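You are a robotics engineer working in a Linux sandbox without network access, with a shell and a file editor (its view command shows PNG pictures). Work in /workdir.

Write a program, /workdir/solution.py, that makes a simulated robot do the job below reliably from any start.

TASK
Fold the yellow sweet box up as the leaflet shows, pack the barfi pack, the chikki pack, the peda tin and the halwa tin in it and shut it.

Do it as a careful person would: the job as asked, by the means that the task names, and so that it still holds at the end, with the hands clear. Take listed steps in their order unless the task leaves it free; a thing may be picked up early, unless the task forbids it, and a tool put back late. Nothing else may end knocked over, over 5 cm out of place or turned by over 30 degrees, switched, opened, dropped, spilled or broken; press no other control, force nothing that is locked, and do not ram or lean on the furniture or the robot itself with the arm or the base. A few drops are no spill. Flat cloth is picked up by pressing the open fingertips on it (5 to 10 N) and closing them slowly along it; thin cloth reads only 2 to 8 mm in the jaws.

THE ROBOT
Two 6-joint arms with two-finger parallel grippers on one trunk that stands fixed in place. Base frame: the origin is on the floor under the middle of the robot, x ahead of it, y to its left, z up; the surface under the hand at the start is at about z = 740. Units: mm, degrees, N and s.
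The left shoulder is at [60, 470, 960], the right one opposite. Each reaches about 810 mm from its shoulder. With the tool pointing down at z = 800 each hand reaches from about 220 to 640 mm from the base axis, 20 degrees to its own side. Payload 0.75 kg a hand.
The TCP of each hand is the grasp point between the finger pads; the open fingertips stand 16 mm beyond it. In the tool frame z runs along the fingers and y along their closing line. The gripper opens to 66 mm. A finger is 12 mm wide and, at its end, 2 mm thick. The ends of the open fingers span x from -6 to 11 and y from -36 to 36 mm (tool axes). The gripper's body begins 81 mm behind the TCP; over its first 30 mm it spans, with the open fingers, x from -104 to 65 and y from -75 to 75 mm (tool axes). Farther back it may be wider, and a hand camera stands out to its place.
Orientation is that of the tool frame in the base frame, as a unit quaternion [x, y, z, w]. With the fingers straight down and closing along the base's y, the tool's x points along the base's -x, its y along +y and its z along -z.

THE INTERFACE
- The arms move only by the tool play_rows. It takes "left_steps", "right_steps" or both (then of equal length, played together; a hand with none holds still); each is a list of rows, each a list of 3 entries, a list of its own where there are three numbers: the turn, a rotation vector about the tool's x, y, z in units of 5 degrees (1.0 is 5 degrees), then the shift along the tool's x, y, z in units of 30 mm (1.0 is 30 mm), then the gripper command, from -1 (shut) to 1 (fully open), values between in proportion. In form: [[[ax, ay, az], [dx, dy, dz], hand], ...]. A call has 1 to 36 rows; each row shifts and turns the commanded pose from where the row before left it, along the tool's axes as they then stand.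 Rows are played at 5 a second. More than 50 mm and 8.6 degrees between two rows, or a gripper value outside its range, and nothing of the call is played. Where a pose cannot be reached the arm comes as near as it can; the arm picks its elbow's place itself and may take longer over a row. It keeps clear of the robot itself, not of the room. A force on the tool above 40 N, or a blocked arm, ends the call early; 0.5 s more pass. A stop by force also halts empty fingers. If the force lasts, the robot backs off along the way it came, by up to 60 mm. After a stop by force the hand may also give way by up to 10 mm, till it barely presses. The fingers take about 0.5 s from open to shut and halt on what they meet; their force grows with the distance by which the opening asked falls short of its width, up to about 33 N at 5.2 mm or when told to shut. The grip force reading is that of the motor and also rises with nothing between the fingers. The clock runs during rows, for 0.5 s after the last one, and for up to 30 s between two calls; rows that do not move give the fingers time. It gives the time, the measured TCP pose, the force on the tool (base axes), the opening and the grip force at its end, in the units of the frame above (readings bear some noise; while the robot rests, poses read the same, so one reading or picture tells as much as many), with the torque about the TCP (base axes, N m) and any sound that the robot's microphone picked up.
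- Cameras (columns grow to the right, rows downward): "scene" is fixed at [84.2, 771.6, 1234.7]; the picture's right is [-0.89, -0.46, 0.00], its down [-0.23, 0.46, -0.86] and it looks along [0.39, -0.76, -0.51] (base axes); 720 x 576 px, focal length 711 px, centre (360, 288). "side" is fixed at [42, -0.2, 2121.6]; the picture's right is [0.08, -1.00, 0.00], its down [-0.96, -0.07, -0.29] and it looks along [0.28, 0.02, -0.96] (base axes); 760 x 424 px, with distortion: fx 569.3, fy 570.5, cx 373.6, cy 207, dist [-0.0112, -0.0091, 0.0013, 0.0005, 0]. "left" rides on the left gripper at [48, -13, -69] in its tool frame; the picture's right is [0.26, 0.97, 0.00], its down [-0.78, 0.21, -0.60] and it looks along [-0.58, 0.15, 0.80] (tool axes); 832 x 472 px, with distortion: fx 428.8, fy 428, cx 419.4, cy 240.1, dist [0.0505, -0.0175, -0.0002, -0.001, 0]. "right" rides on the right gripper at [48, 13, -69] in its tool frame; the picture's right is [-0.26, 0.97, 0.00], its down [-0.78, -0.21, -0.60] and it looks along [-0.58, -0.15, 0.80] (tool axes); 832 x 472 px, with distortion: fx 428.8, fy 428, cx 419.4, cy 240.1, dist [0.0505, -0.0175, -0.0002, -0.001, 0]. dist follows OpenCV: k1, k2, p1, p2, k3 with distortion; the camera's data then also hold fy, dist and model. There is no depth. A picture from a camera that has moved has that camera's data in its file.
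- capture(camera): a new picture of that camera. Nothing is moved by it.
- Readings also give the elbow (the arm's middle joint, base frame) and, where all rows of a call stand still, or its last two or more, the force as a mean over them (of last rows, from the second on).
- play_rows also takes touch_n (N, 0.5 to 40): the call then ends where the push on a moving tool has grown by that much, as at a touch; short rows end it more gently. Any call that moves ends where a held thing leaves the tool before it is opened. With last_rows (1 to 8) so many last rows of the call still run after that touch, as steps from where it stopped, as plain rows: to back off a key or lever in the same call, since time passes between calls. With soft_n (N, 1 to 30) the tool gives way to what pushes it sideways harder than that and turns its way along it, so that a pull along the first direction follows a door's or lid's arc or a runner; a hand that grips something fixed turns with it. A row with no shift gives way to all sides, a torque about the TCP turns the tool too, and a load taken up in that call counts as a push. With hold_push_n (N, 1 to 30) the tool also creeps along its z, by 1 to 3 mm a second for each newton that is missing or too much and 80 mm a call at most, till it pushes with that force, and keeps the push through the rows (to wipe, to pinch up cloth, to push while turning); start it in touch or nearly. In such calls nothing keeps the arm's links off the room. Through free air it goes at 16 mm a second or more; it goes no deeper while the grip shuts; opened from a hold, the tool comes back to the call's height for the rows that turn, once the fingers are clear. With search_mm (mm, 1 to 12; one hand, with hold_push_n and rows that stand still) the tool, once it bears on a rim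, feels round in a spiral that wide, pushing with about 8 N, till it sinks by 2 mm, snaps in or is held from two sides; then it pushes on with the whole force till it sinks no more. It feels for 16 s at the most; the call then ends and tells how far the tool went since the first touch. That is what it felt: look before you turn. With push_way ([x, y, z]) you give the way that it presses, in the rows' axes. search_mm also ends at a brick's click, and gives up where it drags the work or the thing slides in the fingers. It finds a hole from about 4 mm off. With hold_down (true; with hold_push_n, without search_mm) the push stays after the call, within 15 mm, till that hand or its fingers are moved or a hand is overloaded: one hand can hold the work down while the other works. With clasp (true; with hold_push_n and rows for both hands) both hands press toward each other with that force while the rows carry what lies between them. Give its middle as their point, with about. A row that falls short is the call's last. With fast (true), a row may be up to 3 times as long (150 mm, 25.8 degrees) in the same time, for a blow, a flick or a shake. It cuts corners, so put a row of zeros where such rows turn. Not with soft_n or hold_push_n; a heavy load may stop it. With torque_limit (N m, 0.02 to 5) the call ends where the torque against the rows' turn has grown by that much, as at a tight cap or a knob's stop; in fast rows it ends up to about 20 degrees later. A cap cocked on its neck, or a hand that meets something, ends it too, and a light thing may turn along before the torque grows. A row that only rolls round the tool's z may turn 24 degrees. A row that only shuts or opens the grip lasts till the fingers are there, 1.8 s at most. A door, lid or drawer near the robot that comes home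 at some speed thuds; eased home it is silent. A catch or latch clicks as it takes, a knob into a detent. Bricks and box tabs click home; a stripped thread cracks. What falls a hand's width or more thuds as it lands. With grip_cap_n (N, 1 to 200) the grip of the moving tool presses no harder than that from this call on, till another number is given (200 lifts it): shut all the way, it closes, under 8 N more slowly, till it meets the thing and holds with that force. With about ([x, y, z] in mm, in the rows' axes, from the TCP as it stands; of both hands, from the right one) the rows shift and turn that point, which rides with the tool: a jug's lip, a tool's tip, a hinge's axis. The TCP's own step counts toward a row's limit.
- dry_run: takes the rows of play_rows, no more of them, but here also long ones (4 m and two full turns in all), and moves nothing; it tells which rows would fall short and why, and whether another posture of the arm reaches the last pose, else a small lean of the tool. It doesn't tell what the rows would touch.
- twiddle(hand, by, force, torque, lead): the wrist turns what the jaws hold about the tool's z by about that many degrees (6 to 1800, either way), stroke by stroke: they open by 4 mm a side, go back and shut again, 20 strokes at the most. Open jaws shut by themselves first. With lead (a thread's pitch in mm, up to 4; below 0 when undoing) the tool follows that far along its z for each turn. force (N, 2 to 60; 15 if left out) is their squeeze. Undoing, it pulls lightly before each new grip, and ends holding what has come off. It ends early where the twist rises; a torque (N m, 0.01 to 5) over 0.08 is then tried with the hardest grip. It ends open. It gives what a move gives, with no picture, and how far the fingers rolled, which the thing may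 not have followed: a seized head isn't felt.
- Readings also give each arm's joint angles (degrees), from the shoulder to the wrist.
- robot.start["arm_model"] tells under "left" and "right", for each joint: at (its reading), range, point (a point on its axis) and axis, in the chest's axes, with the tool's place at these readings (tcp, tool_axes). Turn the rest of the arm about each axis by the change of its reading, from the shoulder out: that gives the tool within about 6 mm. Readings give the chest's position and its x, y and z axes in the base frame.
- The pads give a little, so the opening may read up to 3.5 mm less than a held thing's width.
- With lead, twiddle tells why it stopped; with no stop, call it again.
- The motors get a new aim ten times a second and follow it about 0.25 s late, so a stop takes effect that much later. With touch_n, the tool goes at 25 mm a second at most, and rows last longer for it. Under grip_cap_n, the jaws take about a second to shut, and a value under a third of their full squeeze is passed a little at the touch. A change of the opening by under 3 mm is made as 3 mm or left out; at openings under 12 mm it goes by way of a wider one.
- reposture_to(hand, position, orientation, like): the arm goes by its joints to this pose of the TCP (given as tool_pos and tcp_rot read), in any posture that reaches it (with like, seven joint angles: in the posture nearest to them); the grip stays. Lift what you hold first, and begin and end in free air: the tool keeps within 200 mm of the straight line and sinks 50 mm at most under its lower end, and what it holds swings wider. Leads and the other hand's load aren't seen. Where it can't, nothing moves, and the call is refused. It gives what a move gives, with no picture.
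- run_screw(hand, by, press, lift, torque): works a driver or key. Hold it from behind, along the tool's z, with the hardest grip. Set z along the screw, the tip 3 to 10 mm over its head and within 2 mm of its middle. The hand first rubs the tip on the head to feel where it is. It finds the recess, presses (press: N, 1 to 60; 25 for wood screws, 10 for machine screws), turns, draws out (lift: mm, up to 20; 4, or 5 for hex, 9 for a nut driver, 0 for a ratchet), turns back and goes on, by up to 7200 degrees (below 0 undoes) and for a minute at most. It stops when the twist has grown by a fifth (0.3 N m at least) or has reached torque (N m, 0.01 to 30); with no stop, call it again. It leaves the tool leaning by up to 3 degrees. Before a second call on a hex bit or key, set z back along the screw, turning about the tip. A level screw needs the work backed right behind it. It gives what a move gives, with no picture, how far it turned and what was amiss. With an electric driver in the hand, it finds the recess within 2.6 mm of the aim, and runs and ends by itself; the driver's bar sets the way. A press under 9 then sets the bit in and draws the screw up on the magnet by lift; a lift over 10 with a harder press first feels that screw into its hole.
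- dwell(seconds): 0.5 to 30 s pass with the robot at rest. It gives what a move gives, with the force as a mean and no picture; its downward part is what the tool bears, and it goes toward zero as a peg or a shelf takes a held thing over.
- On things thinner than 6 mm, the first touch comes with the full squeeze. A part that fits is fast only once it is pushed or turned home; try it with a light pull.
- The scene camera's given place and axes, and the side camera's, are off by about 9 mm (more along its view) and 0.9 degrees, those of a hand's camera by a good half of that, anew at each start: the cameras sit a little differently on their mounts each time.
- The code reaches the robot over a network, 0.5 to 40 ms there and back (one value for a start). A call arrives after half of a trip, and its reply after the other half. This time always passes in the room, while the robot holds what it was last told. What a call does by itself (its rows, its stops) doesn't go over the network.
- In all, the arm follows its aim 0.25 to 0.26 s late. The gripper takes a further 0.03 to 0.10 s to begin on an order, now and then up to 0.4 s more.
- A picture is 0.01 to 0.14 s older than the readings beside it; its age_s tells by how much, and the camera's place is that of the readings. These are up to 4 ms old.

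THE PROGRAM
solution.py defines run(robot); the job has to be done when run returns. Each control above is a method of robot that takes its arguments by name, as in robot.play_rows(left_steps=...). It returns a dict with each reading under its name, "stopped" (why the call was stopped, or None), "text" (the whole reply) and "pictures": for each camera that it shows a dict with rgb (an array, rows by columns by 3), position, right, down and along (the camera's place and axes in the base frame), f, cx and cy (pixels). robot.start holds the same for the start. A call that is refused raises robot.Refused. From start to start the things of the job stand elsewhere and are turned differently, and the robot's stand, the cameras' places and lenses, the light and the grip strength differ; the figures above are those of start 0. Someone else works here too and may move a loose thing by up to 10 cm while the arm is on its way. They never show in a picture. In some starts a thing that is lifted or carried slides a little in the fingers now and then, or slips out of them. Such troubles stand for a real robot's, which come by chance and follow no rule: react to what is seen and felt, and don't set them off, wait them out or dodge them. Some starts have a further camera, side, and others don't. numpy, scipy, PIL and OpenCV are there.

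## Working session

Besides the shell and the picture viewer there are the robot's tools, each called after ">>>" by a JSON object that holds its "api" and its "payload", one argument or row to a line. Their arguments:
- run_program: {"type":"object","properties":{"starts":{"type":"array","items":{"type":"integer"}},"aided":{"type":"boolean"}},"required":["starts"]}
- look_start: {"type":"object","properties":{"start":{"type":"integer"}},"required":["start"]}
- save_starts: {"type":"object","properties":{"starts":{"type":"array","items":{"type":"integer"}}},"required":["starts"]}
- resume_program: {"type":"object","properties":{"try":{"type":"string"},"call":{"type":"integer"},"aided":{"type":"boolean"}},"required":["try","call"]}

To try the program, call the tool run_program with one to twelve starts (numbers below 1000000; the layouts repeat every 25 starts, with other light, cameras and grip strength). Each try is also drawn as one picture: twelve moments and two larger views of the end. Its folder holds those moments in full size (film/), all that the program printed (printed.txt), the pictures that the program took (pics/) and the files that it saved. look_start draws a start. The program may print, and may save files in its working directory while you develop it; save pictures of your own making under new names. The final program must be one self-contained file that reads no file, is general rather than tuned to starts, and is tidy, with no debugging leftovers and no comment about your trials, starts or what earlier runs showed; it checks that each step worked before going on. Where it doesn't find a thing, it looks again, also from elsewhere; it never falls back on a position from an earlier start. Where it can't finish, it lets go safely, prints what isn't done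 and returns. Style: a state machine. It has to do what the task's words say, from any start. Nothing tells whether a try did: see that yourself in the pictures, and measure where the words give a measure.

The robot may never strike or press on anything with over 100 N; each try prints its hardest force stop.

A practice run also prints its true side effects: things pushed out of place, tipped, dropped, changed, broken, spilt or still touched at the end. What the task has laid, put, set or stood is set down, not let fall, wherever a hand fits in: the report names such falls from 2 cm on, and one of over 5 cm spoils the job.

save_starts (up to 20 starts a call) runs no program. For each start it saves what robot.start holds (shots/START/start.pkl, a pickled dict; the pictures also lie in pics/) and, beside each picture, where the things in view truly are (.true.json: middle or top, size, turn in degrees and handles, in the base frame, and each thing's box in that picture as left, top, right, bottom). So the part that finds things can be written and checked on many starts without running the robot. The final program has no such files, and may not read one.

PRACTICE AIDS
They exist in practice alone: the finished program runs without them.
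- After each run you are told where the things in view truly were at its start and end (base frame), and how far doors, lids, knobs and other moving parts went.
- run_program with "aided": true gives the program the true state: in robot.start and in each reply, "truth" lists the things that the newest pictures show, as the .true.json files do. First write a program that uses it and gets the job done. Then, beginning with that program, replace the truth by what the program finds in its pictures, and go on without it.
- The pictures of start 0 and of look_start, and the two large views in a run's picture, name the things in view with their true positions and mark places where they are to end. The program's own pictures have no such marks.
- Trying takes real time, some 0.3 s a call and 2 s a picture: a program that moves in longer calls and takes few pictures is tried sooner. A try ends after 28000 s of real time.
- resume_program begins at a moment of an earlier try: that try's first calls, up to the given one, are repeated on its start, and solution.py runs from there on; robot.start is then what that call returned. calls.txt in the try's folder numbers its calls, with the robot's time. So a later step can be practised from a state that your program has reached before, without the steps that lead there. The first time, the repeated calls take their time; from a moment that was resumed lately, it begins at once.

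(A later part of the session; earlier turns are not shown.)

View /workdir/v/a.png

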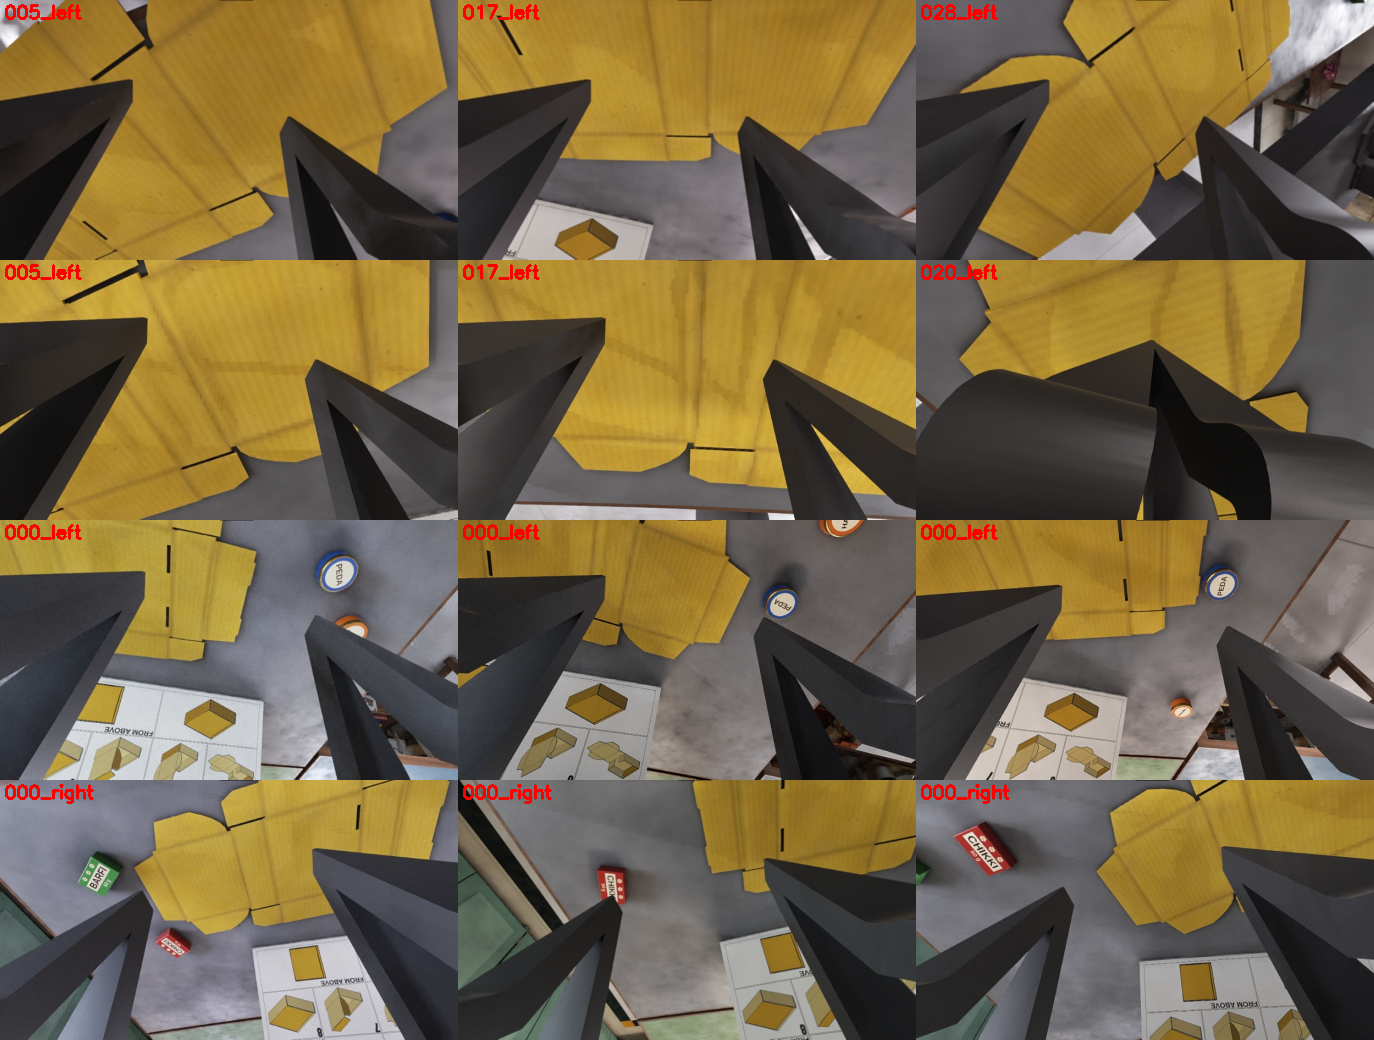

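View /workdir/v/b.png

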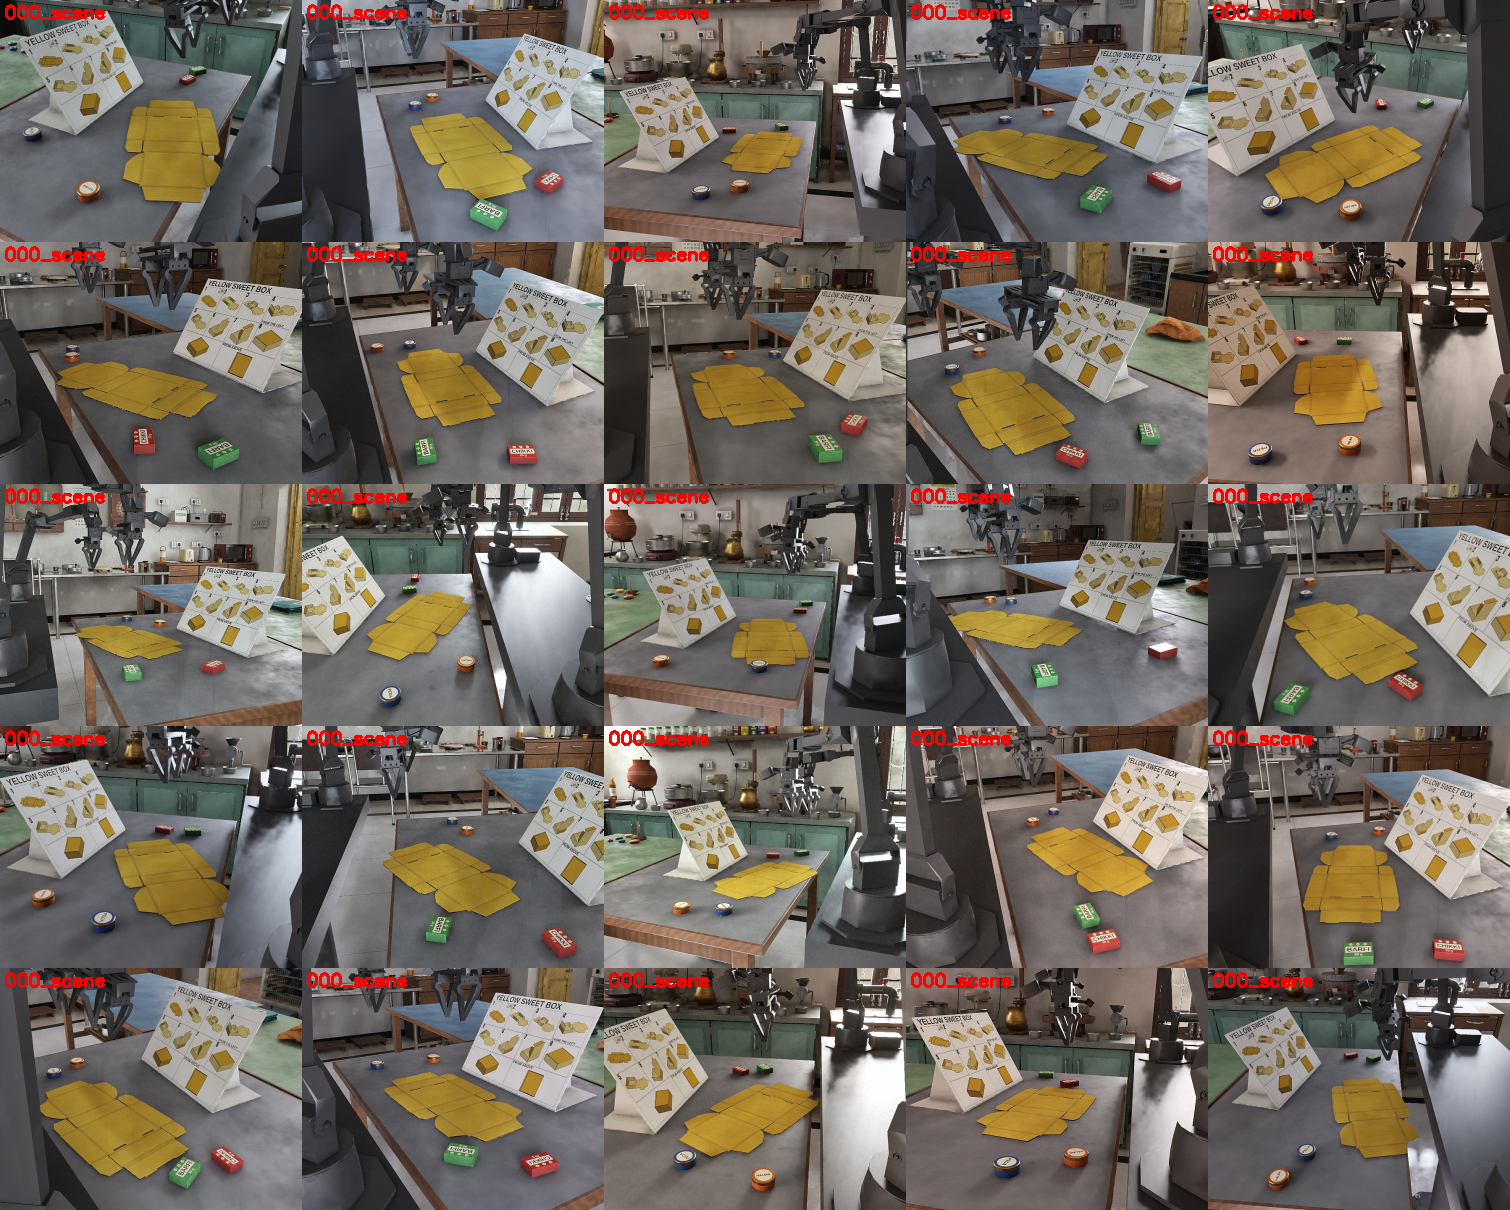

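```bash
cd /workdir; ls; wc -l src/*.py dev/*.py; cat src/a_geom.py src/b_arm.py
```

```text
dev
pics
runs
shots
solution.py
src
start0
v
    61 src/a_geom.py
   163 src/b_arm.py
   155 src/c_rig.py
    57 src/d_box.py
   198 src/f_hands.py
    16 dev/base0.py
    19 dev/cam0.py
     1 dev/e0.py
    22 dev/e1.py
    22 dev/e10.py
    14 dev/e11.py
    15 dev/e12.py
    11 dev/e13.py
     4 dev/e14.py
     4 dev/e15.py
    12 dev/e16.py
    12 dev/e17.py
    13 dev/e18.py
    14 dev/e19.py
    24 dev/e2.py
     4 dev/e20.py
    15 dev/e21.py
    37 dev/e22.py
    17 dev/e23.py
     4 dev/e24.py
    31 dev/e3.py
    44 dev/e4.py
    36 dev/e5.py
    31 dev/e6.py
    37 dev/e7.py
    15 dev/e8.py
    23 dev/e9.py
    70 dev/fit0.py
     2 dev/g.py
    22 dev/jfit.py
    16 dev/k0.py
     6 dev/kin.py
    22 dev/lay.py
    26 dev/mock.py
    14 dev/mont.py
    37 dev/p1.py
    68 dev/p2.py
    33 dev/r2.py
    31 dev/r3.py
    28 dev/r4.py
    32 dev/r5.py
    35 dev/r6.py
    21 dev/reach.py
    16 dev/truth.py
   112 dev/x2.py
    62 dev/x3.py
    87 dev/x_motion.py
  1871 total
import numpy as np
import cv2
from scipy.spatial.transform import Rotation

TABLE = 740.0
HANDS = ("left", "right")
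SIGN = {"left": -1, "right": 1}
DOWN = np.diag([-1.0, 1.0, -1.0])
UP = np.array([0.0, 0.0, 1.0])
BENCH = 172.0           # the hands keep ahead of this x, clear of the robot's own stand


class Trouble(Exception):
    """The job cannot go on."""


class Stopped(Exception):
    """The robot broke off a move."""


def other(hand):
    return HANDS[1 - HANDS.index(hand)]


# ---------------------------------------------------------------- geometry

def rot_y(a):
    c, s = cos(a), sin(a)
    return np.array([[c, 0, s], [0, 1, 0], [-s, 0, c]])


def rot_z(a):
    c, s = cos(a), sin(a)
    return np.array([[c, -s, 0], [s, c, 0], [0, 0, 1]])


def rot(vector):
    """Rotation matrix of a rotation vector in degrees."""
    return cv2.Rodrigues(np.radians(np.asarray(vector, float)))[0]


def rot_vector(matrix):
    return np.degrees(Rotation.from_matrix(matrix).as_rotvec())


def cos(a):
    return np.cos(np.radians(a))


def sin(a):
    return np.sin(np.radians(a))


def wrap(a):
    return (a + 180.0) % 360.0 - 180.0


def attitude(lean_x, lean_y, facing):
    """Fingers down, the body leaning towards +x and +y, the camera side at the bearing 'facing'."""
    return rot([-lean_y, lean_x, 0]) @ rot_z(facing - 180.0) @ DOWN


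# ---------------------------------------------------------------- arms

UPPER, FORE, TO_TCP, TO_TIP = 305.94, 300.0, 199.7, 215.7
STIFFNESS = np.array([130.0, 250.0, 230.0, 35.0, 80.0, 15.0])       # N m per radian

# The hand as boxes (low and high corner) in tool axes, from the point between the fingertips.
HAND_BOXES = np.array([[(-30, -75, -122), (24, 75, -92)],           # rail
                       [(20, -28, -102), (66, 28, -74)],            # camera
                       [(-104, -28, -156), (-30, 28, -104)],        # housing
                       [(-33, -33, -245), (33, 33, -122)]], float)  # motor and wrist
# A finger's sections: distance from its end, half width, inner and outer face.
FINGER = np.array([(0, 6, 0, 2), (20, 12, 2, 11), (40, 18, 3.5, 21), (55, 25, 5, 26), (70, 30, 6, 29), (92, 24, 8, 29)], float)


def finger_points(opening, side, sections=FINGER):
    return np.array([(x * half, side * (opening / 2 + y), -back) for back, half, inner, outer in sections
                     for x in (-1, 1) for y in (inner, outer)])


def hand_points(opening):
    """Points spread over the hand's outside, in tool axes."""
    points = [finger_points(opening, -1), finger_points(opening, 1)]
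    for low, high in HAND_BOXES:
        grid = [np.linspace(a, b, int((b - a) / 30) + 2) for a, b in zip(low, high)]
        points.append(np.stack(np.meshgrid(*grid), -1).reshape(-1, 3))
    return np.vstack(points)


def distance_to_hand(points, tip, tool, opening):
    """Distance of each point from a hand at that pose; 0 or less inside it."""
    p = (points - tip) @ tool
    middle, half = HAND_BOXES.mean(1), (HAND_BOXES[:, 1] - HAND_BOXES[:, 0]) / 2
    gaps = np.abs(p[:, None] - middle) - half
    body = (np.linalg.norm(np.maximum(gaps, 0), axis=2) + np.minimum(gaps.max(2), 0)).min(1)
    back, across = -p[:, 2], np.abs(p[:, 1]) - opening / 2
    width, inner, outer = (np.interp(back, FINGER[:, 0], FINGER[:, k]) for k in (1, 2, 3))
    gaps = np.c_[np.abs(p[:, 0]) - width, np.maximum(inner - across, across - outer), np.maximum(-back, back - 92)]
    return np.minimum(body, np.linalg.norm(np.maximum(gaps, 0), axis=1) + np.minimum(gaps.max(1), 0))


def shoulder(hand):
    return np.array([60.0, -470.0 * SIGN[hand], 960.0])


def forward(hand, q):
    """Wrist point, tool axes, elbow point and joint axes at the joint angles q."""
    s = SIGN[hand]
    waist = rot_z(s * q[0])
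    elbow = shoulder(hand) + waist @ rot_y(q[1]) @ [60.0, 0, 300.0]
    fore = waist @ rot_y(q[1] + q[2])
    rolled = fore @ rot_z(s * q[3])
    tool = rolled @ rot_y(q[4]) @ rot_z(s * q[5])
    axes = np.array([[0, 0, s], waist[:, 1], waist[:, 1], s * fore[:, 2], rolled[:, 1], s * tool[:, 2]])
    return elbow + FORE * fore[:, 2], tool, elbow, axes


def inverse(hand, wrist, tool, near=None):
    """Joint angles for a wrist point and tool axes; a point too far off is pulled into reach."""
    s = SIGN[hand]
    d = wrist - shoulder(hand)
    length = np.linalg.norm(d)
    bearing, slope = np.degrees(np.arctan2(d[1], d[0])), np.degrees(np.arccos(d[2] / length))
    length = np.clip(length, 60.0, UPPER + FORE - 0.5)
    upper = slope - np.degrees(np.arccos((UPPER ** 2 + length ** 2 - FORE ** 2) / (2 * UPPER * length)))
    fore = slope + np.degrees(np.arccos((FORE ** 2 + length ** 2 - UPPER ** 2) / (2 * FORE * length)))
    w = (rot_z(bearing) @ rot_y(fore)).T @ tool
    q = np.array([s * bearing, upper - 11.31, fore - upper + 11.31,
                  s * np.degrees(np.arctan2(w[1, 2], w[0, 2])),
                  np.degrees(np.arccos(np.clip(w[2, 2], -1, 1))),
                  s * np.degrees(np.arctan2(w[2, 1], -w[2, 0]))])
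    if near is not None:
        other = np.r_[q[:3], wrap(q[3] + 180), -q[4], wrap(q[5] + 180)]
        if np.abs(other - near).sum() < np.abs(q - near).sum():
            return other
    return q


def joint_room(q):
    """How far the joints are from their ends, from the stretched arm and from the straight wrist."""
    return min(2 * (68 - q[1]), q[2] - 28, 168 - abs(q[3]), 1.5 * (q[4] - 10), 1.5 * (120 - q[4]), 1.5 * (170 - abs(q[5])))


def gravity_torque(hand, q):
    wrist, tool, elbow, axes = forward(hand, q)
    top = shoulder(hand)
    moments = [0.8 * (elbow - top) / 2 + 0.7 * ((elbow + wrist) / 2 - top) + wrist + 90 * tool[:, 2] - top,
               0.7 * (wrist - elbow) / 2 + wrist + 90 * tool[:, 2] - elbow, 90 * tool[:, 2], 90 * tool[:, 2]]
    return np.array([0.0] + [9.81e-3 * (m[0] * a[1] - m[1] * a[0]) for m, a in zip(moments, axes[1:5])] + [0.0])


class Arm:
    """One arm: what it reads, where it truly is, and the rows that bring its fingertips to a pose."""

    def __init__(self, hand, reading):
        self.hand = hand
        self.errors = np.zeros(16)      # joint offsets (6), camera shift (3) and turn (3), sag (4)
        self.lead_up = np.array([0.17, 0.45, 0.55, 0.1, 0.0, 0.15])
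        self.lead_down = np.array([-0.08, -1.08, -0.12, -0.15, -0.33, -0.2])
        self.going_up = np.zeros(6, bool)
        self.run = np.zeros(6)          # how far each joint has gone since it last turned back
        self.opening = reading[hand + "_width"]
        self.lost = False               # the robot has changed the commanded pose by itself
        self.read(reading)
        self.adopt()

    def read(self, reading):
        listed = np.array(reading[self.hand + "_joint angles"], float)[[0, 1, 3, 4, 5, 6]]
        self.read_tool = Rotation.from_quat(reading[self.hand + "_tcp_rot"]).as_matrix()
        self.read_tcp = np.array(reading[self.hand + "_tool_pos"], float)
        self.q = listed
        self.width = reading[self.hand + "_width"]
        self.squeeze = reading[self.hand + "_gripper_force"]
        self.force = np.array(reading[self.hand + "_wrist_force"], float)

    def adopt(self):
        """Take the pose as it is read for the commanded one, as the robot does after a stop."""
        self.commanded = (self.read_tcp, self.read_tool)
        self.aim, self.push = self.q.copy(), np.zeros(3)

    def deviation(self, q, errors=None):
        errors = self.errors if errors is None else errors
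        return errors[:6] + np.r_[0, errors[12:16], 0] * gravity_torque(self.hand, q)

    def tip(self, q=None):
        """True place of the point between the fingertips, and the true tool axes."""
        q = self.q if q is None else q
        wrist, tool, _, _ = forward(self.hand, q + self.deviation(q))
        return wrist + TO_TIP * tool[:, 2], tool

    def joints_for(self, tip, tool, near=None):
        true = inverse(self.hand, tip - TO_TIP * tool[:, 2], tool, near)
        return true - self.deviation(true - self.errors[:6])

    def strain(self, q, force):
        """How far the soft joints must be commanded past q for the fingertips to push with that force."""
        wrist, tool, elbow, axes = forward(self.hand, q)
        levers = wrist + TO_TIP * tool[:, 2] - np.array([shoulder(self.hand)] * 2 + [elbow] + [wrist] * 3)
        return np.degrees(np.cross(axes, levers) @ force / 1000 / STIFFNESS)

    def row(self, q, opening, push):
        """The row that takes the joints on to q, leading each by what its friction holds it back."""
        strain = self.strain(q, push)
        change = np.where(np.abs(q - self.aim) > 0.03, q - self.aim, strain - self.strain(q, self.push))
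        going_up = np.where(np.abs(change) > 0.03, change > 0, self.going_up)
        self.run = np.where(going_up == self.going_up, self.run, 0) + np.abs(q - self.aim)
        self.going_up = going_up
        lead = np.where(going_up, self.lead_up, self.lead_down) + strain
        lead[1] -= 0.12 * (gravity_torque(self.hand, q)[1] - 6.5)
        self.push = push
        wrist, tool, _, _ = forward(self.hand, q + lead)
        old_tcp, old_tool = self.commanded
        shift, turn = old_tool.T @ (wrist + TO_TCP * tool[:, 2] - old_tcp), rot_vector(old_tool.T @ tool)
        part = 1 / max(1.0, np.linalg.norm(shift) / 49, np.linalg.norm(turn) / 8.5)
        self.commanded = (old_tcp + old_tool @ shift * part, old_tool @ rot(turn * part))
        self.aim, self.opening = q, opening
        return [(turn * part / 5).tolist(), (shift * part / 30).tolist(), float(np.clip(opening / 33.0 - 1, -1, 1))]

    def learn(self, gain):
        """After a move through free air, correct the leads by what the joints have missed."""
        miss = np.clip(self.aim - self.q, -1.0, 1.0) * np.where(self.run > 1.5, gain, 0.0)
        self.lead_up = self.lead_up + miss * np.where(self.going_up, 1.0, 0.6)
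        self.lead_down = self.lead_down + miss * np.where(self.going_up, 0.6, 1.0)
```

```bash
cd /workdir; cat src/c_rig.py src/d_box.py
```

```text
class Spot:
    """Where a hand is to be: the point between its fingertips, its axes, its opening and its push (N)."""

    def __init__(self, tip, tool, opening, push=(0.0, 0.0, 0.0)):
        self.tip, self.tool, self.opening = np.asarray(tip, float), tool, float(opening)
        self.push = np.asarray(push, float)

    def but(self, shift=(0, 0, 0), opening=None, push=None):
        return Spot(self.tip + shift, self.tool, self.opening if opening is None else opening,
                    self.push if push is None else push)

    def towards(self, end, part):
        turn = rot_vector(self.tool.T @ end.tool)
        return Spot(self.tip + (end.tip - self.tip) * part, self.tool @ rot(turn * part),
                    self.opening + (end.opening - self.opening) * part, self.push + (end.push - self.push) * part)

    def rows_to(self, end, step):
        turn = np.linalg.norm(rot_vector(self.tool.T @ end.tool))
        return int(max(np.linalg.norm(end.tip - self.tip) / step, turn / 5, np.linalg.norm(end.push - self.push) / 8,
                       abs(end.opening - self.opening) / 25)) + 1

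    def points(self):
        return self.tip + hand_points(self.opening) @ self.tool.T

    def distance(self, points):
        return distance_to_hand(points, self.tip, self.tool, self.opening).min()


class Rig:
    """Both arms: moves them through spots and keeps their readings."""

    def __init__(self, robot):
        self.robot = robot
        self.reply = robot.start
        self.arms = {hand: Arm(hand, robot.start) for hand in HANDS}

    def aimed(self, hand):
        arm = self.arms[hand]
        return Spot(*arm.tip(arm.aim), arm.opening, arm.push)

    def actual(self, hand):
        arm = self.arms[hand]
        return Spot(*arm.tip(), arm.width)

    def line_steps(self, paths, step):
        """Joint angles, opening and push, row by row, for hands that pass through their spots in time together."""
        spots = {hand: [self.aimed(hand)] + list(path) for hand, path in paths.items()}
        steps = {hand: [] for hand in paths}
        for k in range(max(len(path) for path in paths.values())):
            legs = {hand: (path[min(k, len(path) - 1)], path[min(k + 1, len(path) - 1)]) for hand, path in spots.items()}
            count = max(start.rows_to(end, step) for start, end in legs.values())
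            for hand, (start, end) in legs.items():
                arm = self.arms[hand]
                for i in range(1, count + 1):
                    spot = start.towards(end, i / count)
                    q = arm.joints_for(spot.tip, spot.tool, steps[hand][-1][0] if steps[hand] else arm.aim)
                    steps[hand].append((q, spot.opening, spot.push))
        return steps

    def joint_steps(self, hand, spot):
        arm = self.arms[hand]
        change = arm.joints_for(spot.tip, spot.tool) - arm.aim
        count = int(max(np.linalg.norm(spot.tip - self.aimed(hand).tip) / 30, np.abs(change[3:]).sum() / 7,
                        np.abs(change[:3]).sum() / 4)) + 1
        return [(arm.aim + change * i / count, spot.opening, spot.push) for i in range(1, count + 1)]

    def play(self, steps, free=False, **options):
        count = max(len(path) for path in steps.values()) + 1
        for first in range(0, count, 36):
            rows = {hand + "_steps": [self.arms[hand].row(*path[min(i, len(path) - 1)])
                                      for i in range(first, min(count, first + 36))] for hand, path in steps.items()}
            self.note(self.robot.play_rows(**rows, **options))
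            if self.reply["stopped"] or "out of reach" in self.reply["text"]:
                for arm in self.arms.values():
                    arm.adopt()
                    arm.lost = True
                raise Stopped(self.reply["stopped"] or "a pose was out of reach")
        for hand in steps:
            if free and not self.arms[hand].lost:
                self.arms[hand].learn(0.3)

    def move(self, paths, step=20.0, free=False, **options):
        self.play(self.line_steps(paths, step), free, **options)

    def go(self, hand, *spots, **options):
        self.move({hand: spots}, **options)

    def rise(self, hand, height):
        """Stop pushing, then go straight up until the fingertips are that high above the table."""
        spot = self.aimed(hand).but(push=(0, 0, 0))
        if spot.tip[2] < TABLE + height - 5:
            self.go(hand, spot, spot.but(UP * (TABLE + height - spot.tip[2])))

    def travel(self, spots):
        """Through free air, joint by joint."""
        self.play({hand: self.joint_steps(hand, spot) for hand, spot in spots.items()}, free=True)
        for hand in spots:
            arm = self.arms[hand]
            if arm.lost:
                tcp, tool = arm.commanded
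                self.note(self.robot.reposture_to(hand=hand, position=tcp.tolist(),
                                                  orientation=Rotation.from_matrix(tool).as_quat().tolist()))
                arm.lost = False

    def room(self, hand, spots, others=()):
        """The least that the spots leave to the joints' ends, the table, the stand and the other hand."""
        arm, least = self.arms[hand], np.inf
        for spot in spots:
            points = spot.points()
            least = min(least, joint_room(arm.joints_for(spot.tip, spot.tool)), points[48:, 2].min() - TABLE - 8,
                        points[:, 0].min() - BENCH, *(spot.distance(body) - 5 for body in others))
        return least

    def choose(self, hand, spots_for, choices, others=None):
        """The earliest of the choices whose spots leave ample room, else the one that leaves most."""
        others = [self.aimed(other(hand)).points()] if others is None else others
        best = (-np.inf, None)
        for choice in choices:
            room = self.room(hand, spots_for(choice), others)
            if room > best[0]:
                best = (room, choice)
            if room > 12:
                break
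        return best[1]

    def wait(self, seconds):
        self.note(self.robot.dwell(seconds=seconds))

    def note(self, reply):
        self.reply = reply
        for arm in self.arms.values():
            arm.read(reply)


class Frame:
    """The box's frame on the table: x across it away from the robot, y towards the lid, z up."""

    def __init__(self, x, y, yaw, lid_side):
        self.origin = np.array([x, y, TABLE])
        self.yaw, self.lid_side = yaw, lid_side
        self.axes = rot_z(yaw) @ np.diag([1.0, lid_side, 1.0])

    def place(self, points):
        return self.origin + np.asarray(points, float) @ self.axes.T

    def local(self, points):
        return (points - self.origin) @ self.axes

    def tool(self, lean_x, lean_y, facing):
        return rot_z(self.yaw) @ attitude(lean_x, lean_y * self.lid_side, facing * self.lid_side)

    def spot(self, point, pose, opening=0.0, push=(0, 0, 0)):
        return Spot(self.place(point), self.tool(*pose), opening, self.axes @ push)


# ---------------------------------------------------------------- the box

def mirrored(outline):
    return [(-x, y) for x, y in outline]


def whole(half):
    return half + mirrored(half)[::-1]


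def list_panels():
    """Each panel's parent, a point of its crease, the way out from the crease, and its outline on the flat blank."""
    panels = {
        "base": (None, (0, 0), (1, 0), whole([(81.6, -71.6), (81.6, 71.6)])),
        "front": ("base", (0, -71.6), (0, -1), whole([(81.1, -71.6), (81.1, -122.6)])),
        "top": ("front", (0, -122.6), (0, -1), whole([(77.2, -122.6), (77.2, -129.4)])),
        "inner": ("top", (0, -129.4), (0, -1),
                  whole([(77, -129.4), (75, -177), (60, -177), (59, -180), (28, -180), (27, -177)])),
        "back": ("base", (0, 71.6), (0, 1), whole([(81.1, 71.6), (81.1, 122.6)])),
        "lid": ("back", (0, 122.6), (0, 1), whole([(77.1, 122.6), (77.1, 255.6)])),
        "flap": ("lid", (0, 255.6), (0, 1), whole([(72, 255.6), (66, 297.8)]))}
    for name, s in (("far", 1), ("near", -1)):
        for part, parent, (x, y), (dx, dy), outline in (
                ("side", "base", (81.6, 0), (1, 0), [(81.6, -68.2), (132.6, -68.2), (132.6, 68.2), (81.6, 68.2)]),
                ("front ear", name + " side", (107, -68.2), (0, -1),
                 [(84, -68.2), (84, -127.1), (120, -127.1), (130.4, -107), (130.4, -68.2)]),
                ("back ear", name + " side", (107, 68.2), (0, 1),
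                 [(84, 68.2), (84, 125.4), (120, 125.4), (130.4, 107), (130.4, 68.2)]),
                ("wing", "lid", (77.1, 204), (1, 0),
                 [(77.1, 127), (88, 131), (99, 140), (110, 156), (119.6, 178), (119.6, 232), (77.1, 249)])):
            panels[name + " " + part] = (parent, (s * x, y), (s * dx, dy), outline if s > 0 else mirrored(outline))
    return panels


PANELS = list_panels()
CARD = 3.0


def folded(angles):
    """For each panel, the turn and the shift that take it from the flat blank to its place in the box's frame."""
    places = {}
    for name, (parent, point, out, _) in PANELS.items():
        turn, shift = places[parent] if parent else (np.eye(3), np.zeros(3))
        pivot = np.array([*point, CARD / 2])
        own = rot(np.array([out[1], -out[0], 0.0]) * angles.get(name, 0.0))
        places[name] = (turn @ own, shift + turn @ (pivot - own @ pivot))
    return places


def rim(name, step):
    """Points along a panel's outline, on the flat blank."""
    corners = np.array(PANELS[name][3], float)
    points = [np.linspace(a, b, int(np.linalg.norm(b - a) / step) + 1, endpoint=False)
              for a, b in zip(corners, np.roll(corners, -1, 0))]
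    return np.c_[np.vstack(points), np.full(sum(map(len, points)), CARD / 2)]
```

```bash
cd /workdir; cat src/f_hands.py dev/x3.py
```

```text
# ---------------------------------------------------------------- handwork

class Crease:
    """A crease that lies on the table, and the hand's spots for turning the flap beyond it."""

    def __init__(self, frame, point, out, length):
        self.frame, self.length = frame, length
        self.point, self.out = np.array([*point, 0.0]), np.array([*out, 0.0])
        self.slant, self.facing = 0, 0

    def poses(self, slants):
        """Slants along the crease, with either facing that closes the fingers across it."""
        return [(slant, facing) for slant in slants for facing in ((270, 90) if self.out[0] else (180, 0))]

    def posed(self, pose):
        self.slant, self.facing = pose
        return self

    def tool(self, lean):
        frame = self.frame
        slant = (0, self.slant) if self.out[0] else (self.slant, 0)
        return rot(frame.axes @ np.cross(UP, self.out) * frame.lid_side * lean) @ frame.tool(*slant, self.facing)

    def along(self, angle):
        return cos(angle) * self.out + sin(angle) * UP

    def pinch(self, turn, span, opening, height, force=0.0):
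        """The inner fingertip on the card short of the crease, the outer one 'span' from it, turned up about it."""
        inner = self.point - (62 - self.length) * self.out + height * UP
        return Spot(self.frame.place(inner + span / 2 * self.along(turn)), self.tool(-turn), opening, (0, 0, -force))

    def behind(self, angle, radius, lean, opening=66.0, press=0.0, drive=0.0, deeper=0.0):
        """The outer fingertip behind the flap at that angle, pressing towards the crease and driving it on."""
        frame, tool = self.frame, self.tool(lean)
        radial, normal = self.along(angle), self.along(angle + 90)
        finger = frame.place(self.point + 1.5 * UP + radius * radial - 1.5 * normal) + deeper * tool[:, 2]
        across = tool[:, 1] * np.sign(tool[:, 1] @ frame.axes @ self.out)
        return Spot(finger - opening / 2 * across, tool, opening, frame.axes @ (drive * normal - press * radial))


class Hands:
    """What the two hands do to the box. 'front' is the hand on the front wall's side, 'back' the other."""

    def __init__(self, rig, frame):
        self.rig, self.frame = rig, frame
        self.front, self.back = ("right", "left") if frame.lid_side > 0 else ("left", "right")

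    def end(self, hand):
        return 1 if hand == self.back else -1

    def approach(self, hand, spot, height=85.0):
        """Over the box to above the spot, and down to it."""
        rig = self.rig
        rig.rise(hand, height)
        rig.travel({hand: spot.but(UP * max(0.0, TABLE + height - spot.tip[2]), push=(0, 0, 0))})
        if spot.tip[2] < TABLE + height:
            rig.go(hand, spot, free=True)

    def park(self, hand):
        end = self.end(hand)
        self.approach(hand, Spot((390, end * self.frame.lid_side * 210, TABLE + 130), DOWN, self.rig.arms[hand].opening))

    def hold(self, hand, x, y, force=17.0, leans=(28, 34, 22, 40)):
        """Press the card down on the table with the shut fingers, leaning out of the other hand's way."""
        rig, end = self.rig, self.end(hand)
        poses = [(0, end * lean, facing) for lean in leans for facing in (180 + 90 * end, 180 - 90 * end)]
        pose = rig.choose(hand, lambda pose: [self.frame.spot((x, y, z), pose) for z in (3, 85)], poses, [])
        self.approach(hand, self.frame.spot((x, y, 13), pose))
        rig.go(hand, self.frame.spot((x, y, 3), pose), self.frame.spot((x, y, 3), pose, push=(0, 0, -force)), step=5)

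    def brace(self, hand, side):
        """Take a side by its faces, and keep it upright and the box down."""
        rig, end = self.rig, self.end(hand)

        def spot(pose, x, z, opening, force=0):
            return self.frame.spot((side * x, end * (12 + 0.5 * z), z), pose, opening, (0, 0, -force))

        poses = [(side * 9, end * lean, facing) for lean in (28, 34, 22) for facing in (180 + 90 * end, 180 - 90 * end)]
        pose = rig.choose(hand, lambda pose: [spot(pose, 93, 85, 56), spot(pose, 88, 26, 56)], poses, [])
        self.approach(hand, spot(pose, 93, 70, 56))
        rig.go(hand, spot(pose, 86, 26, 56), spot(pose, 83, 26, 0), spot(pose, 83, 26, 0), spot(pose, 86, 26, 0, 12), step=12)

    def unbrace(self, hand):
        spot = self.rig.aimed(hand).but(push=(0, 0, 0))
        self.rig.go(hand, spot, spot.but(opening=50), spot.but(-70 * spot.tool[:, 2], 50))

    def drag(self, goal, front_y=-60):
        """Slide the flat blank to the goal with the fingertips of both hands."""
        rig, start = self.rig, self.frame
        holds = {self.back: ((0, front_y + 210), (0, 12, 90)), self.front: ((0, front_y), (0, -15, 270))}

        def spots(frame, hand, height, push=(0, 0, 0)):
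            return frame.spot((*holds[hand][0], height), holds[hand][1]).but(push=push)

        rig.travel({hand: spots(start, hand, 85) for hand in HANDS})
        rig.move({hand: [spots(start, hand, 13)] for hand in HANDS}, free=True)
        rig.move({hand: [spots(start, hand, 3), spots(start, hand, 3, -9 * UP)] for hand in HANDS}, 5)
        paths = {}
        for hand in HANDS:
            height = rig.actual(hand).tip[2] - TABLE
            way = spots(goal, hand, 0).tip - spots(start, hand, 0).tip
            push = 3.5 * way / max(np.linalg.norm(way), 1.0) - 5 * UP
            paths[hand] = [spots(start, hand, height, push), spots(goal, hand, height, push)]
        rig.move(paths, 8)
        rig.move({hand: [rig.actual(hand).but(UP * z, opening=0) for z in (0, 15, 85)] for hand in HANDS}, 15)

    def prise(self, hand, crease):
        """Raise a flat flap: pinch its edge against the card beside the crease and turn the hand."""
        rig, arm = self.rig, self.rig.arms[hand]
        inside, tilt, top, force = 62 - crease.length, 3.0, 45.0, 21.0
        crease.posed(rig.choose(hand, lambda pose: [crease.posed(pose).pinch(turn, 66, 66, 3) for turn in (-6, 8, 20, 32, top)],
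                                crease.poses((0, -5, 5, -10, 10, -15, 15, -20, 20))))
        self.approach(hand, crease.pinch(-tilt, 66, 66, 14))
        rig.go(hand, crease.pinch(-tilt, 66, 66, 3), crease.pinch(-tilt, 66, 66, 3, force), step=5)
        height = rig.actual(hand).tip[2] - TABLE + 2.2
        rig.go(hand, crease.pinch(-tilt, 66, 44, height, force), grip_cap_n=10)
        steps, q = [], arm.aim
        for turn in np.r_[1.5, 4.5, np.arange(9.5, top + tilt, 7)] - tilt:
            span = inside * cos(turn) + np.sqrt(crease.length ** 2 - (inside * sin(turn)) ** 2)
            spot = crease.pinch(turn, span + 4 * max(0, 1 - (turn + tilt) / 15), 44, height, force)
            q = arm.joints_for(spot.tip, spot.tool, q)
            steps.append((q, spot.opening, spot.push))
        rig.play({hand: steps})
        rig.go(hand, crease.pinch(turn, span, 44, height, 8), crease.pinch(turn, 66, 66, height + 2), crease.pinch(turn, 66, 66, height + 12),
               crease.pinch(turn / 2, 66, 66, height + 35), crease.pinch(0, 66, 66, height + 70), grip_cap_n=200)

    def push_up(self, hand, crease, angle, slants, radius):
        """Get a finger behind a flap that stands at that angle, and push it upright."""
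        rig, length = self.rig, crease.length
        depth = min(length * sin(angle) - 1, 22)
        crease.posed(rig.choose(hand, lambda pose: [crease.posed(pose).behind(angle, length + 8, 8, deeper=depth),
                                                    crease.behind(90, radius, 5, 40), crease.behind(135, radius, 15, 40)],
                                crease.poses(slants)))
        self.approach(hand, crease.behind(angle, length + 9, 8, deeper=depth - 7))
        rig.go(hand, crease.behind(angle, length + 8, 8, deeper=depth).but(push=-2 * UP), step=8)
        rig.go(hand, crease.behind(angle, length, 8, press=6, deeper=depth),
               crease.behind(angle + 10, length, 8, press=6, drive=2, deeper=depth),
               crease.behind(max(40, angle + 12), length, 8, press=6, drive=4, deeper=depth + 2),
               crease.behind(max(55, angle + 14), length, 8, press=3, drive=4, deeper=depth + 4),
               crease.behind(max(70, angle + 16), radius, 5, 50, drive=4), step=8)

    def fold(self, hand, crease, angle, to, slants, seconds=8, drive=9):
        """Push a flap over to the angle 'to' and keep it there, so that the crease sets."""
        rig, radius = self.rig, crease.length - 14
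        self.push_up(hand, crease, angle, slants, radius)
        rig.go(hand, *[crease.behind(a, radius, 5 if a < 130 else 15, 40 if a < 140 else 20, drive=4 if a < 130 else drive)
                       for a in (*range(95, to, 20), to)], step=8)
        rig.tell('over', hand)
        rig.wait(seconds)
        away = crease.behind(0.45 * to, radius + 8, 8, 48)
        rig.go(hand, *[crease.behind(a, radius + 2, 12, 30) for a in range(to - 25, 100, -25)],
               crease.behind(0.5 * to + 10, radius + 4, 8, 48), away, away.but(45 * UP), step=12)

    def fold_ear(self, side, end):
        """Brace the side from within, sweep its ear round and pinch it flat against the side."""
        rig = self.rig
        hand = self.back if end > 0 else self.front

        def spot(pose, x, y, opening, z=26):
            return self.frame.spot((side * (x + opening / 2), end * y, z), pose, opening)

        self.brace(other(hand), side)
        poses = [(lean_x, end * lean_y, facing) for lean_y in (10, 16, 22, 28, 34) for lean_x in (0, -side * 8) for facing in (270, 90)]
        pose = rig.choose(hand, lambda pose: [spot(pose, 125, 90, 0), spot(pose, 108, 108, 0), spot(pose, 42, 60, 64), spot(pose, 77, 36, 12)], poses)
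        self.approach(hand, spot(pose, 125, 90, 0))
        rig.go(hand, spot(pose, 105, 102, 0), spot(pose, 80, 107, 24), spot(pose, 58, 100, 48), spot(pose, 44, 82, 62), spot(pose, 42, 60, 64),
               spot(pose, 46, 38, 58), spot(pose, 66, 36, 32), spot(pose, 77, 36, 12), step=8)
        rig.go(hand, spot(pose, 52, 42, 56), spot(pose, 44, 50, 64), spot(pose, 44, 50, 64, 80),
               spot(pose, 10, 100, 64, 95), step=12)
        self.unbrace(other(hand))

    def roll(self):
        """Push the inner wall over the ears with one finger, and pinch it home against the other."""
        rig, hand = self.rig, self.front

        def spot(pose, y, z, lean, opening, push=(0, 0, 0)):
            middle = (0, y - opening / 2 * cos(lean), z - opening / 2 * sin(lean))
            return self.frame.spot(middle, (pose[0], -lean, pose[1]), opening, push)

        def path(pose):
            return [spot(pose, -160, 58, 22, 48), spot(pose, -105, 72, 22, 48, (0, 2, 0)),
                    spot(pose, -72, 88, 22, 48, (0, 4, 0)), spot(pose, -50, 84, 22, 48, (0, 4, -2)),
                    spot(pose, -36, 70, 22, 48, (0, 3, -4)), spot(pose, -31, 57, 22, 46, (0, 0, -4)),
                    spot(pose, -33, 42, 14, 41, (0, 0, -4)), spot(pose, -42, 29, 6, 32, (0, 0, -3)),
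                    spot(pose, -54, 22, 0, 20), spot(pose, -63, 21, 0, 10)]

        pose = rig.choose(hand, path, [(slant, facing) for slant in (0, 8, -8) for facing in (180, 0)])
        spots = path(pose)
        self.approach(hand, spots[0], 110)
        for k in (3, 6, 8, 10):
            rig.go(hand, *spots[k - (2 if k in (3, 8, 10) else 3):k], step=7)
            rig.tell('roll %d' % k, hand)
        rig.go(hand, spots[-1].but(opening=0), grip_cap_n=25)
        rig.tell('pinch', hand)
        rig.go(hand, spots[-1].but(opening=40), spots[-1].but(70 * UP, 40), grip_cap_n=200)
        rig.tell('off', hand)


import pickle, sys, os
np.set_printoptions(precision=1, suppress=True, linewidth=200)
CAL={4:{'left':[-1.05,-0.74,0.38,3.42,-1.08,-1.04,8.62,5.92,-3.16,-0.62,-0.27,-0.02,0.05,0.14,-0.31,-0.44],'right':[0.06,1.54,-1.31,-1.58,0.94,-3.14,4.66,3.91,-8.03,0.04,-0.38,-0.09,-0.07,0.14,-0.44,0.05]}}
L,R='left','right'
def mock(): return 'MOCK' in globals()
class D(Rig):
    def __init__(s,robot):
        Rig.__init__(s,robot); s.T={}; s.was={}; s.heard=''; s.n=0; s.note(robot.start); s.n=0; s.H=None
        for h in HANDS: s.arms[h].errors=np.array(CAL[4][h])
        f=None
        if 'RESUME' in globals():
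            st=pickle.load(open(RESUME,'rb'))
            for h in HANDS: s.arms[h].__dict__.update(st[0][h])
            s.T=dict(st[1]) if mock() else dict(st[1],**s.T); s.n=st[2]
        s.H=Hands(s,s.true_frame())
    def true_frame(s):
        b=s.T['box']; return Frame(b['centre'][0],b['centre'][1],b['yaw'],1)
    def save(s,name):
        pickle.dump(({h:a.__dict__ for h,a in s.arms.items()},s.T,s.n),open(name+'.pkl','wb')); print('saved',name,'after call',s.n)
    def take(s,r):
        s.n+=1
        for t in r.get('truth',[]): s.T[t['name'].replace('yellow sweet box','').strip() or 'box']=t
    def note(s,r):
        Rig.note(s,r); s.take(r)
        if not mock(): open('log.txt','a').write('%d %s %s\n'%(s.n,[sys._getframe(k).f_code.co_name for k in range(3,7) if s.n>1 and len(__import__('inspect').stack(0))>k],' '.join('%s F%s w%.0f g%.0f'%(h[0],a.force.round().astype(int),a.width,a.squeeze) for h,a in s.arms.items())))
        extra=[l for l in r.get('text','').split('\n') if l and not l.startswith(('left_','right_','time_s','chest','truth','stops so far','left joints','right joints'))]
        s.heard+=' '.join(extra)
        if extra and s.n>1: print(s.n,'>>',[e[:150] for e in extra])
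    def look(s,*cams):
        for c in cams or ('scene',): s.take(s.robot.capture(camera=c))
        if not mock(): s.H.frame=s.true_frame()
    def now(s,n,d=15): return s.T.get(n,{'now':d})['now'] if not mock() else d
    def play(s,steps,free=False,**o):
        d=zmin=mg=xmin=1e9
        for i in range(max(len(p) for p in steps.values())):
            T={}
            for h,a in s.arms.items():
                q,op,_=steps[h][min(i,len(steps[h])-1)] if h in steps else (a.aim,a.opening,0)
                T[h]=Spot(*a.tip(q),op); mg=min(mg,joint_room(q))
            for h,g in (HANDS,HANDS[::-1]):
                X=T[h].points(); d=min(d,T[g].distance(X)); zmin=min(zmin,X[48:,2].min()-TABLE); xmin=min(xmin,X[:,0].min())
        if d<8 or zmin<8 or mg<0 or xmin<172: print('  !call %d hands %.0f table %.0f margin %.0f x %.0f'%(s.n+1,d,zmin,mg,xmin),sys._getframe(2).f_code.co_name,sys._getframe(3).f_code.co_name)
        Rig.play(s,steps,free and not mock(),**o)
        if mock():
            for h in steps: s.arms[h].q=s.arms[h].aim.copy()
    def tell(s,tag,*hands):
        A=s.H.frame.axes
        t=' '.join('%s e%s F%s w%.0f g%.0f'%(h[0],((s.actual(h).tip-s.aimed(h).tip)@A).round().astype(int),(s.arms[h].force@A).round().astype(int),s.arms[h].width,s.arms[h].squeeze) for h in hands)
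        b=s.T['box']; ab=lambda n:''.join(w[0] for w in n.split())+('id' if n=='lid' else ''); ch=[]
        for n,x in s.T.items():
            if 'now' in x and abs(x['now']-s.was.get(n,0))>1.5: s.was[n]=x['now']; ch.append('%s=%.0f'%(ab(n),x['now']))
        print(s.n,tag,t,f"box{s.H.frame.local(np.array(b['centre'])).round().astype(int)} y{b['yaw']:.0f} t{b['tilt']}",*ch)
    def free(s,h):
        a=s.actual(h); s.go(h,a.but(UP*8,66),a.but(UP*70,66),grip_cap_n=200)
    def prise(s,h,name,*a):
        for k in range(4):
            try: s.H.prise(h,Crease(s.H.frame,*a))
            except Stopped: s.free(h)
            s.look(); s.tell('prised')
            if sum(s.now(n) for n in name.split(','))>12: break
```

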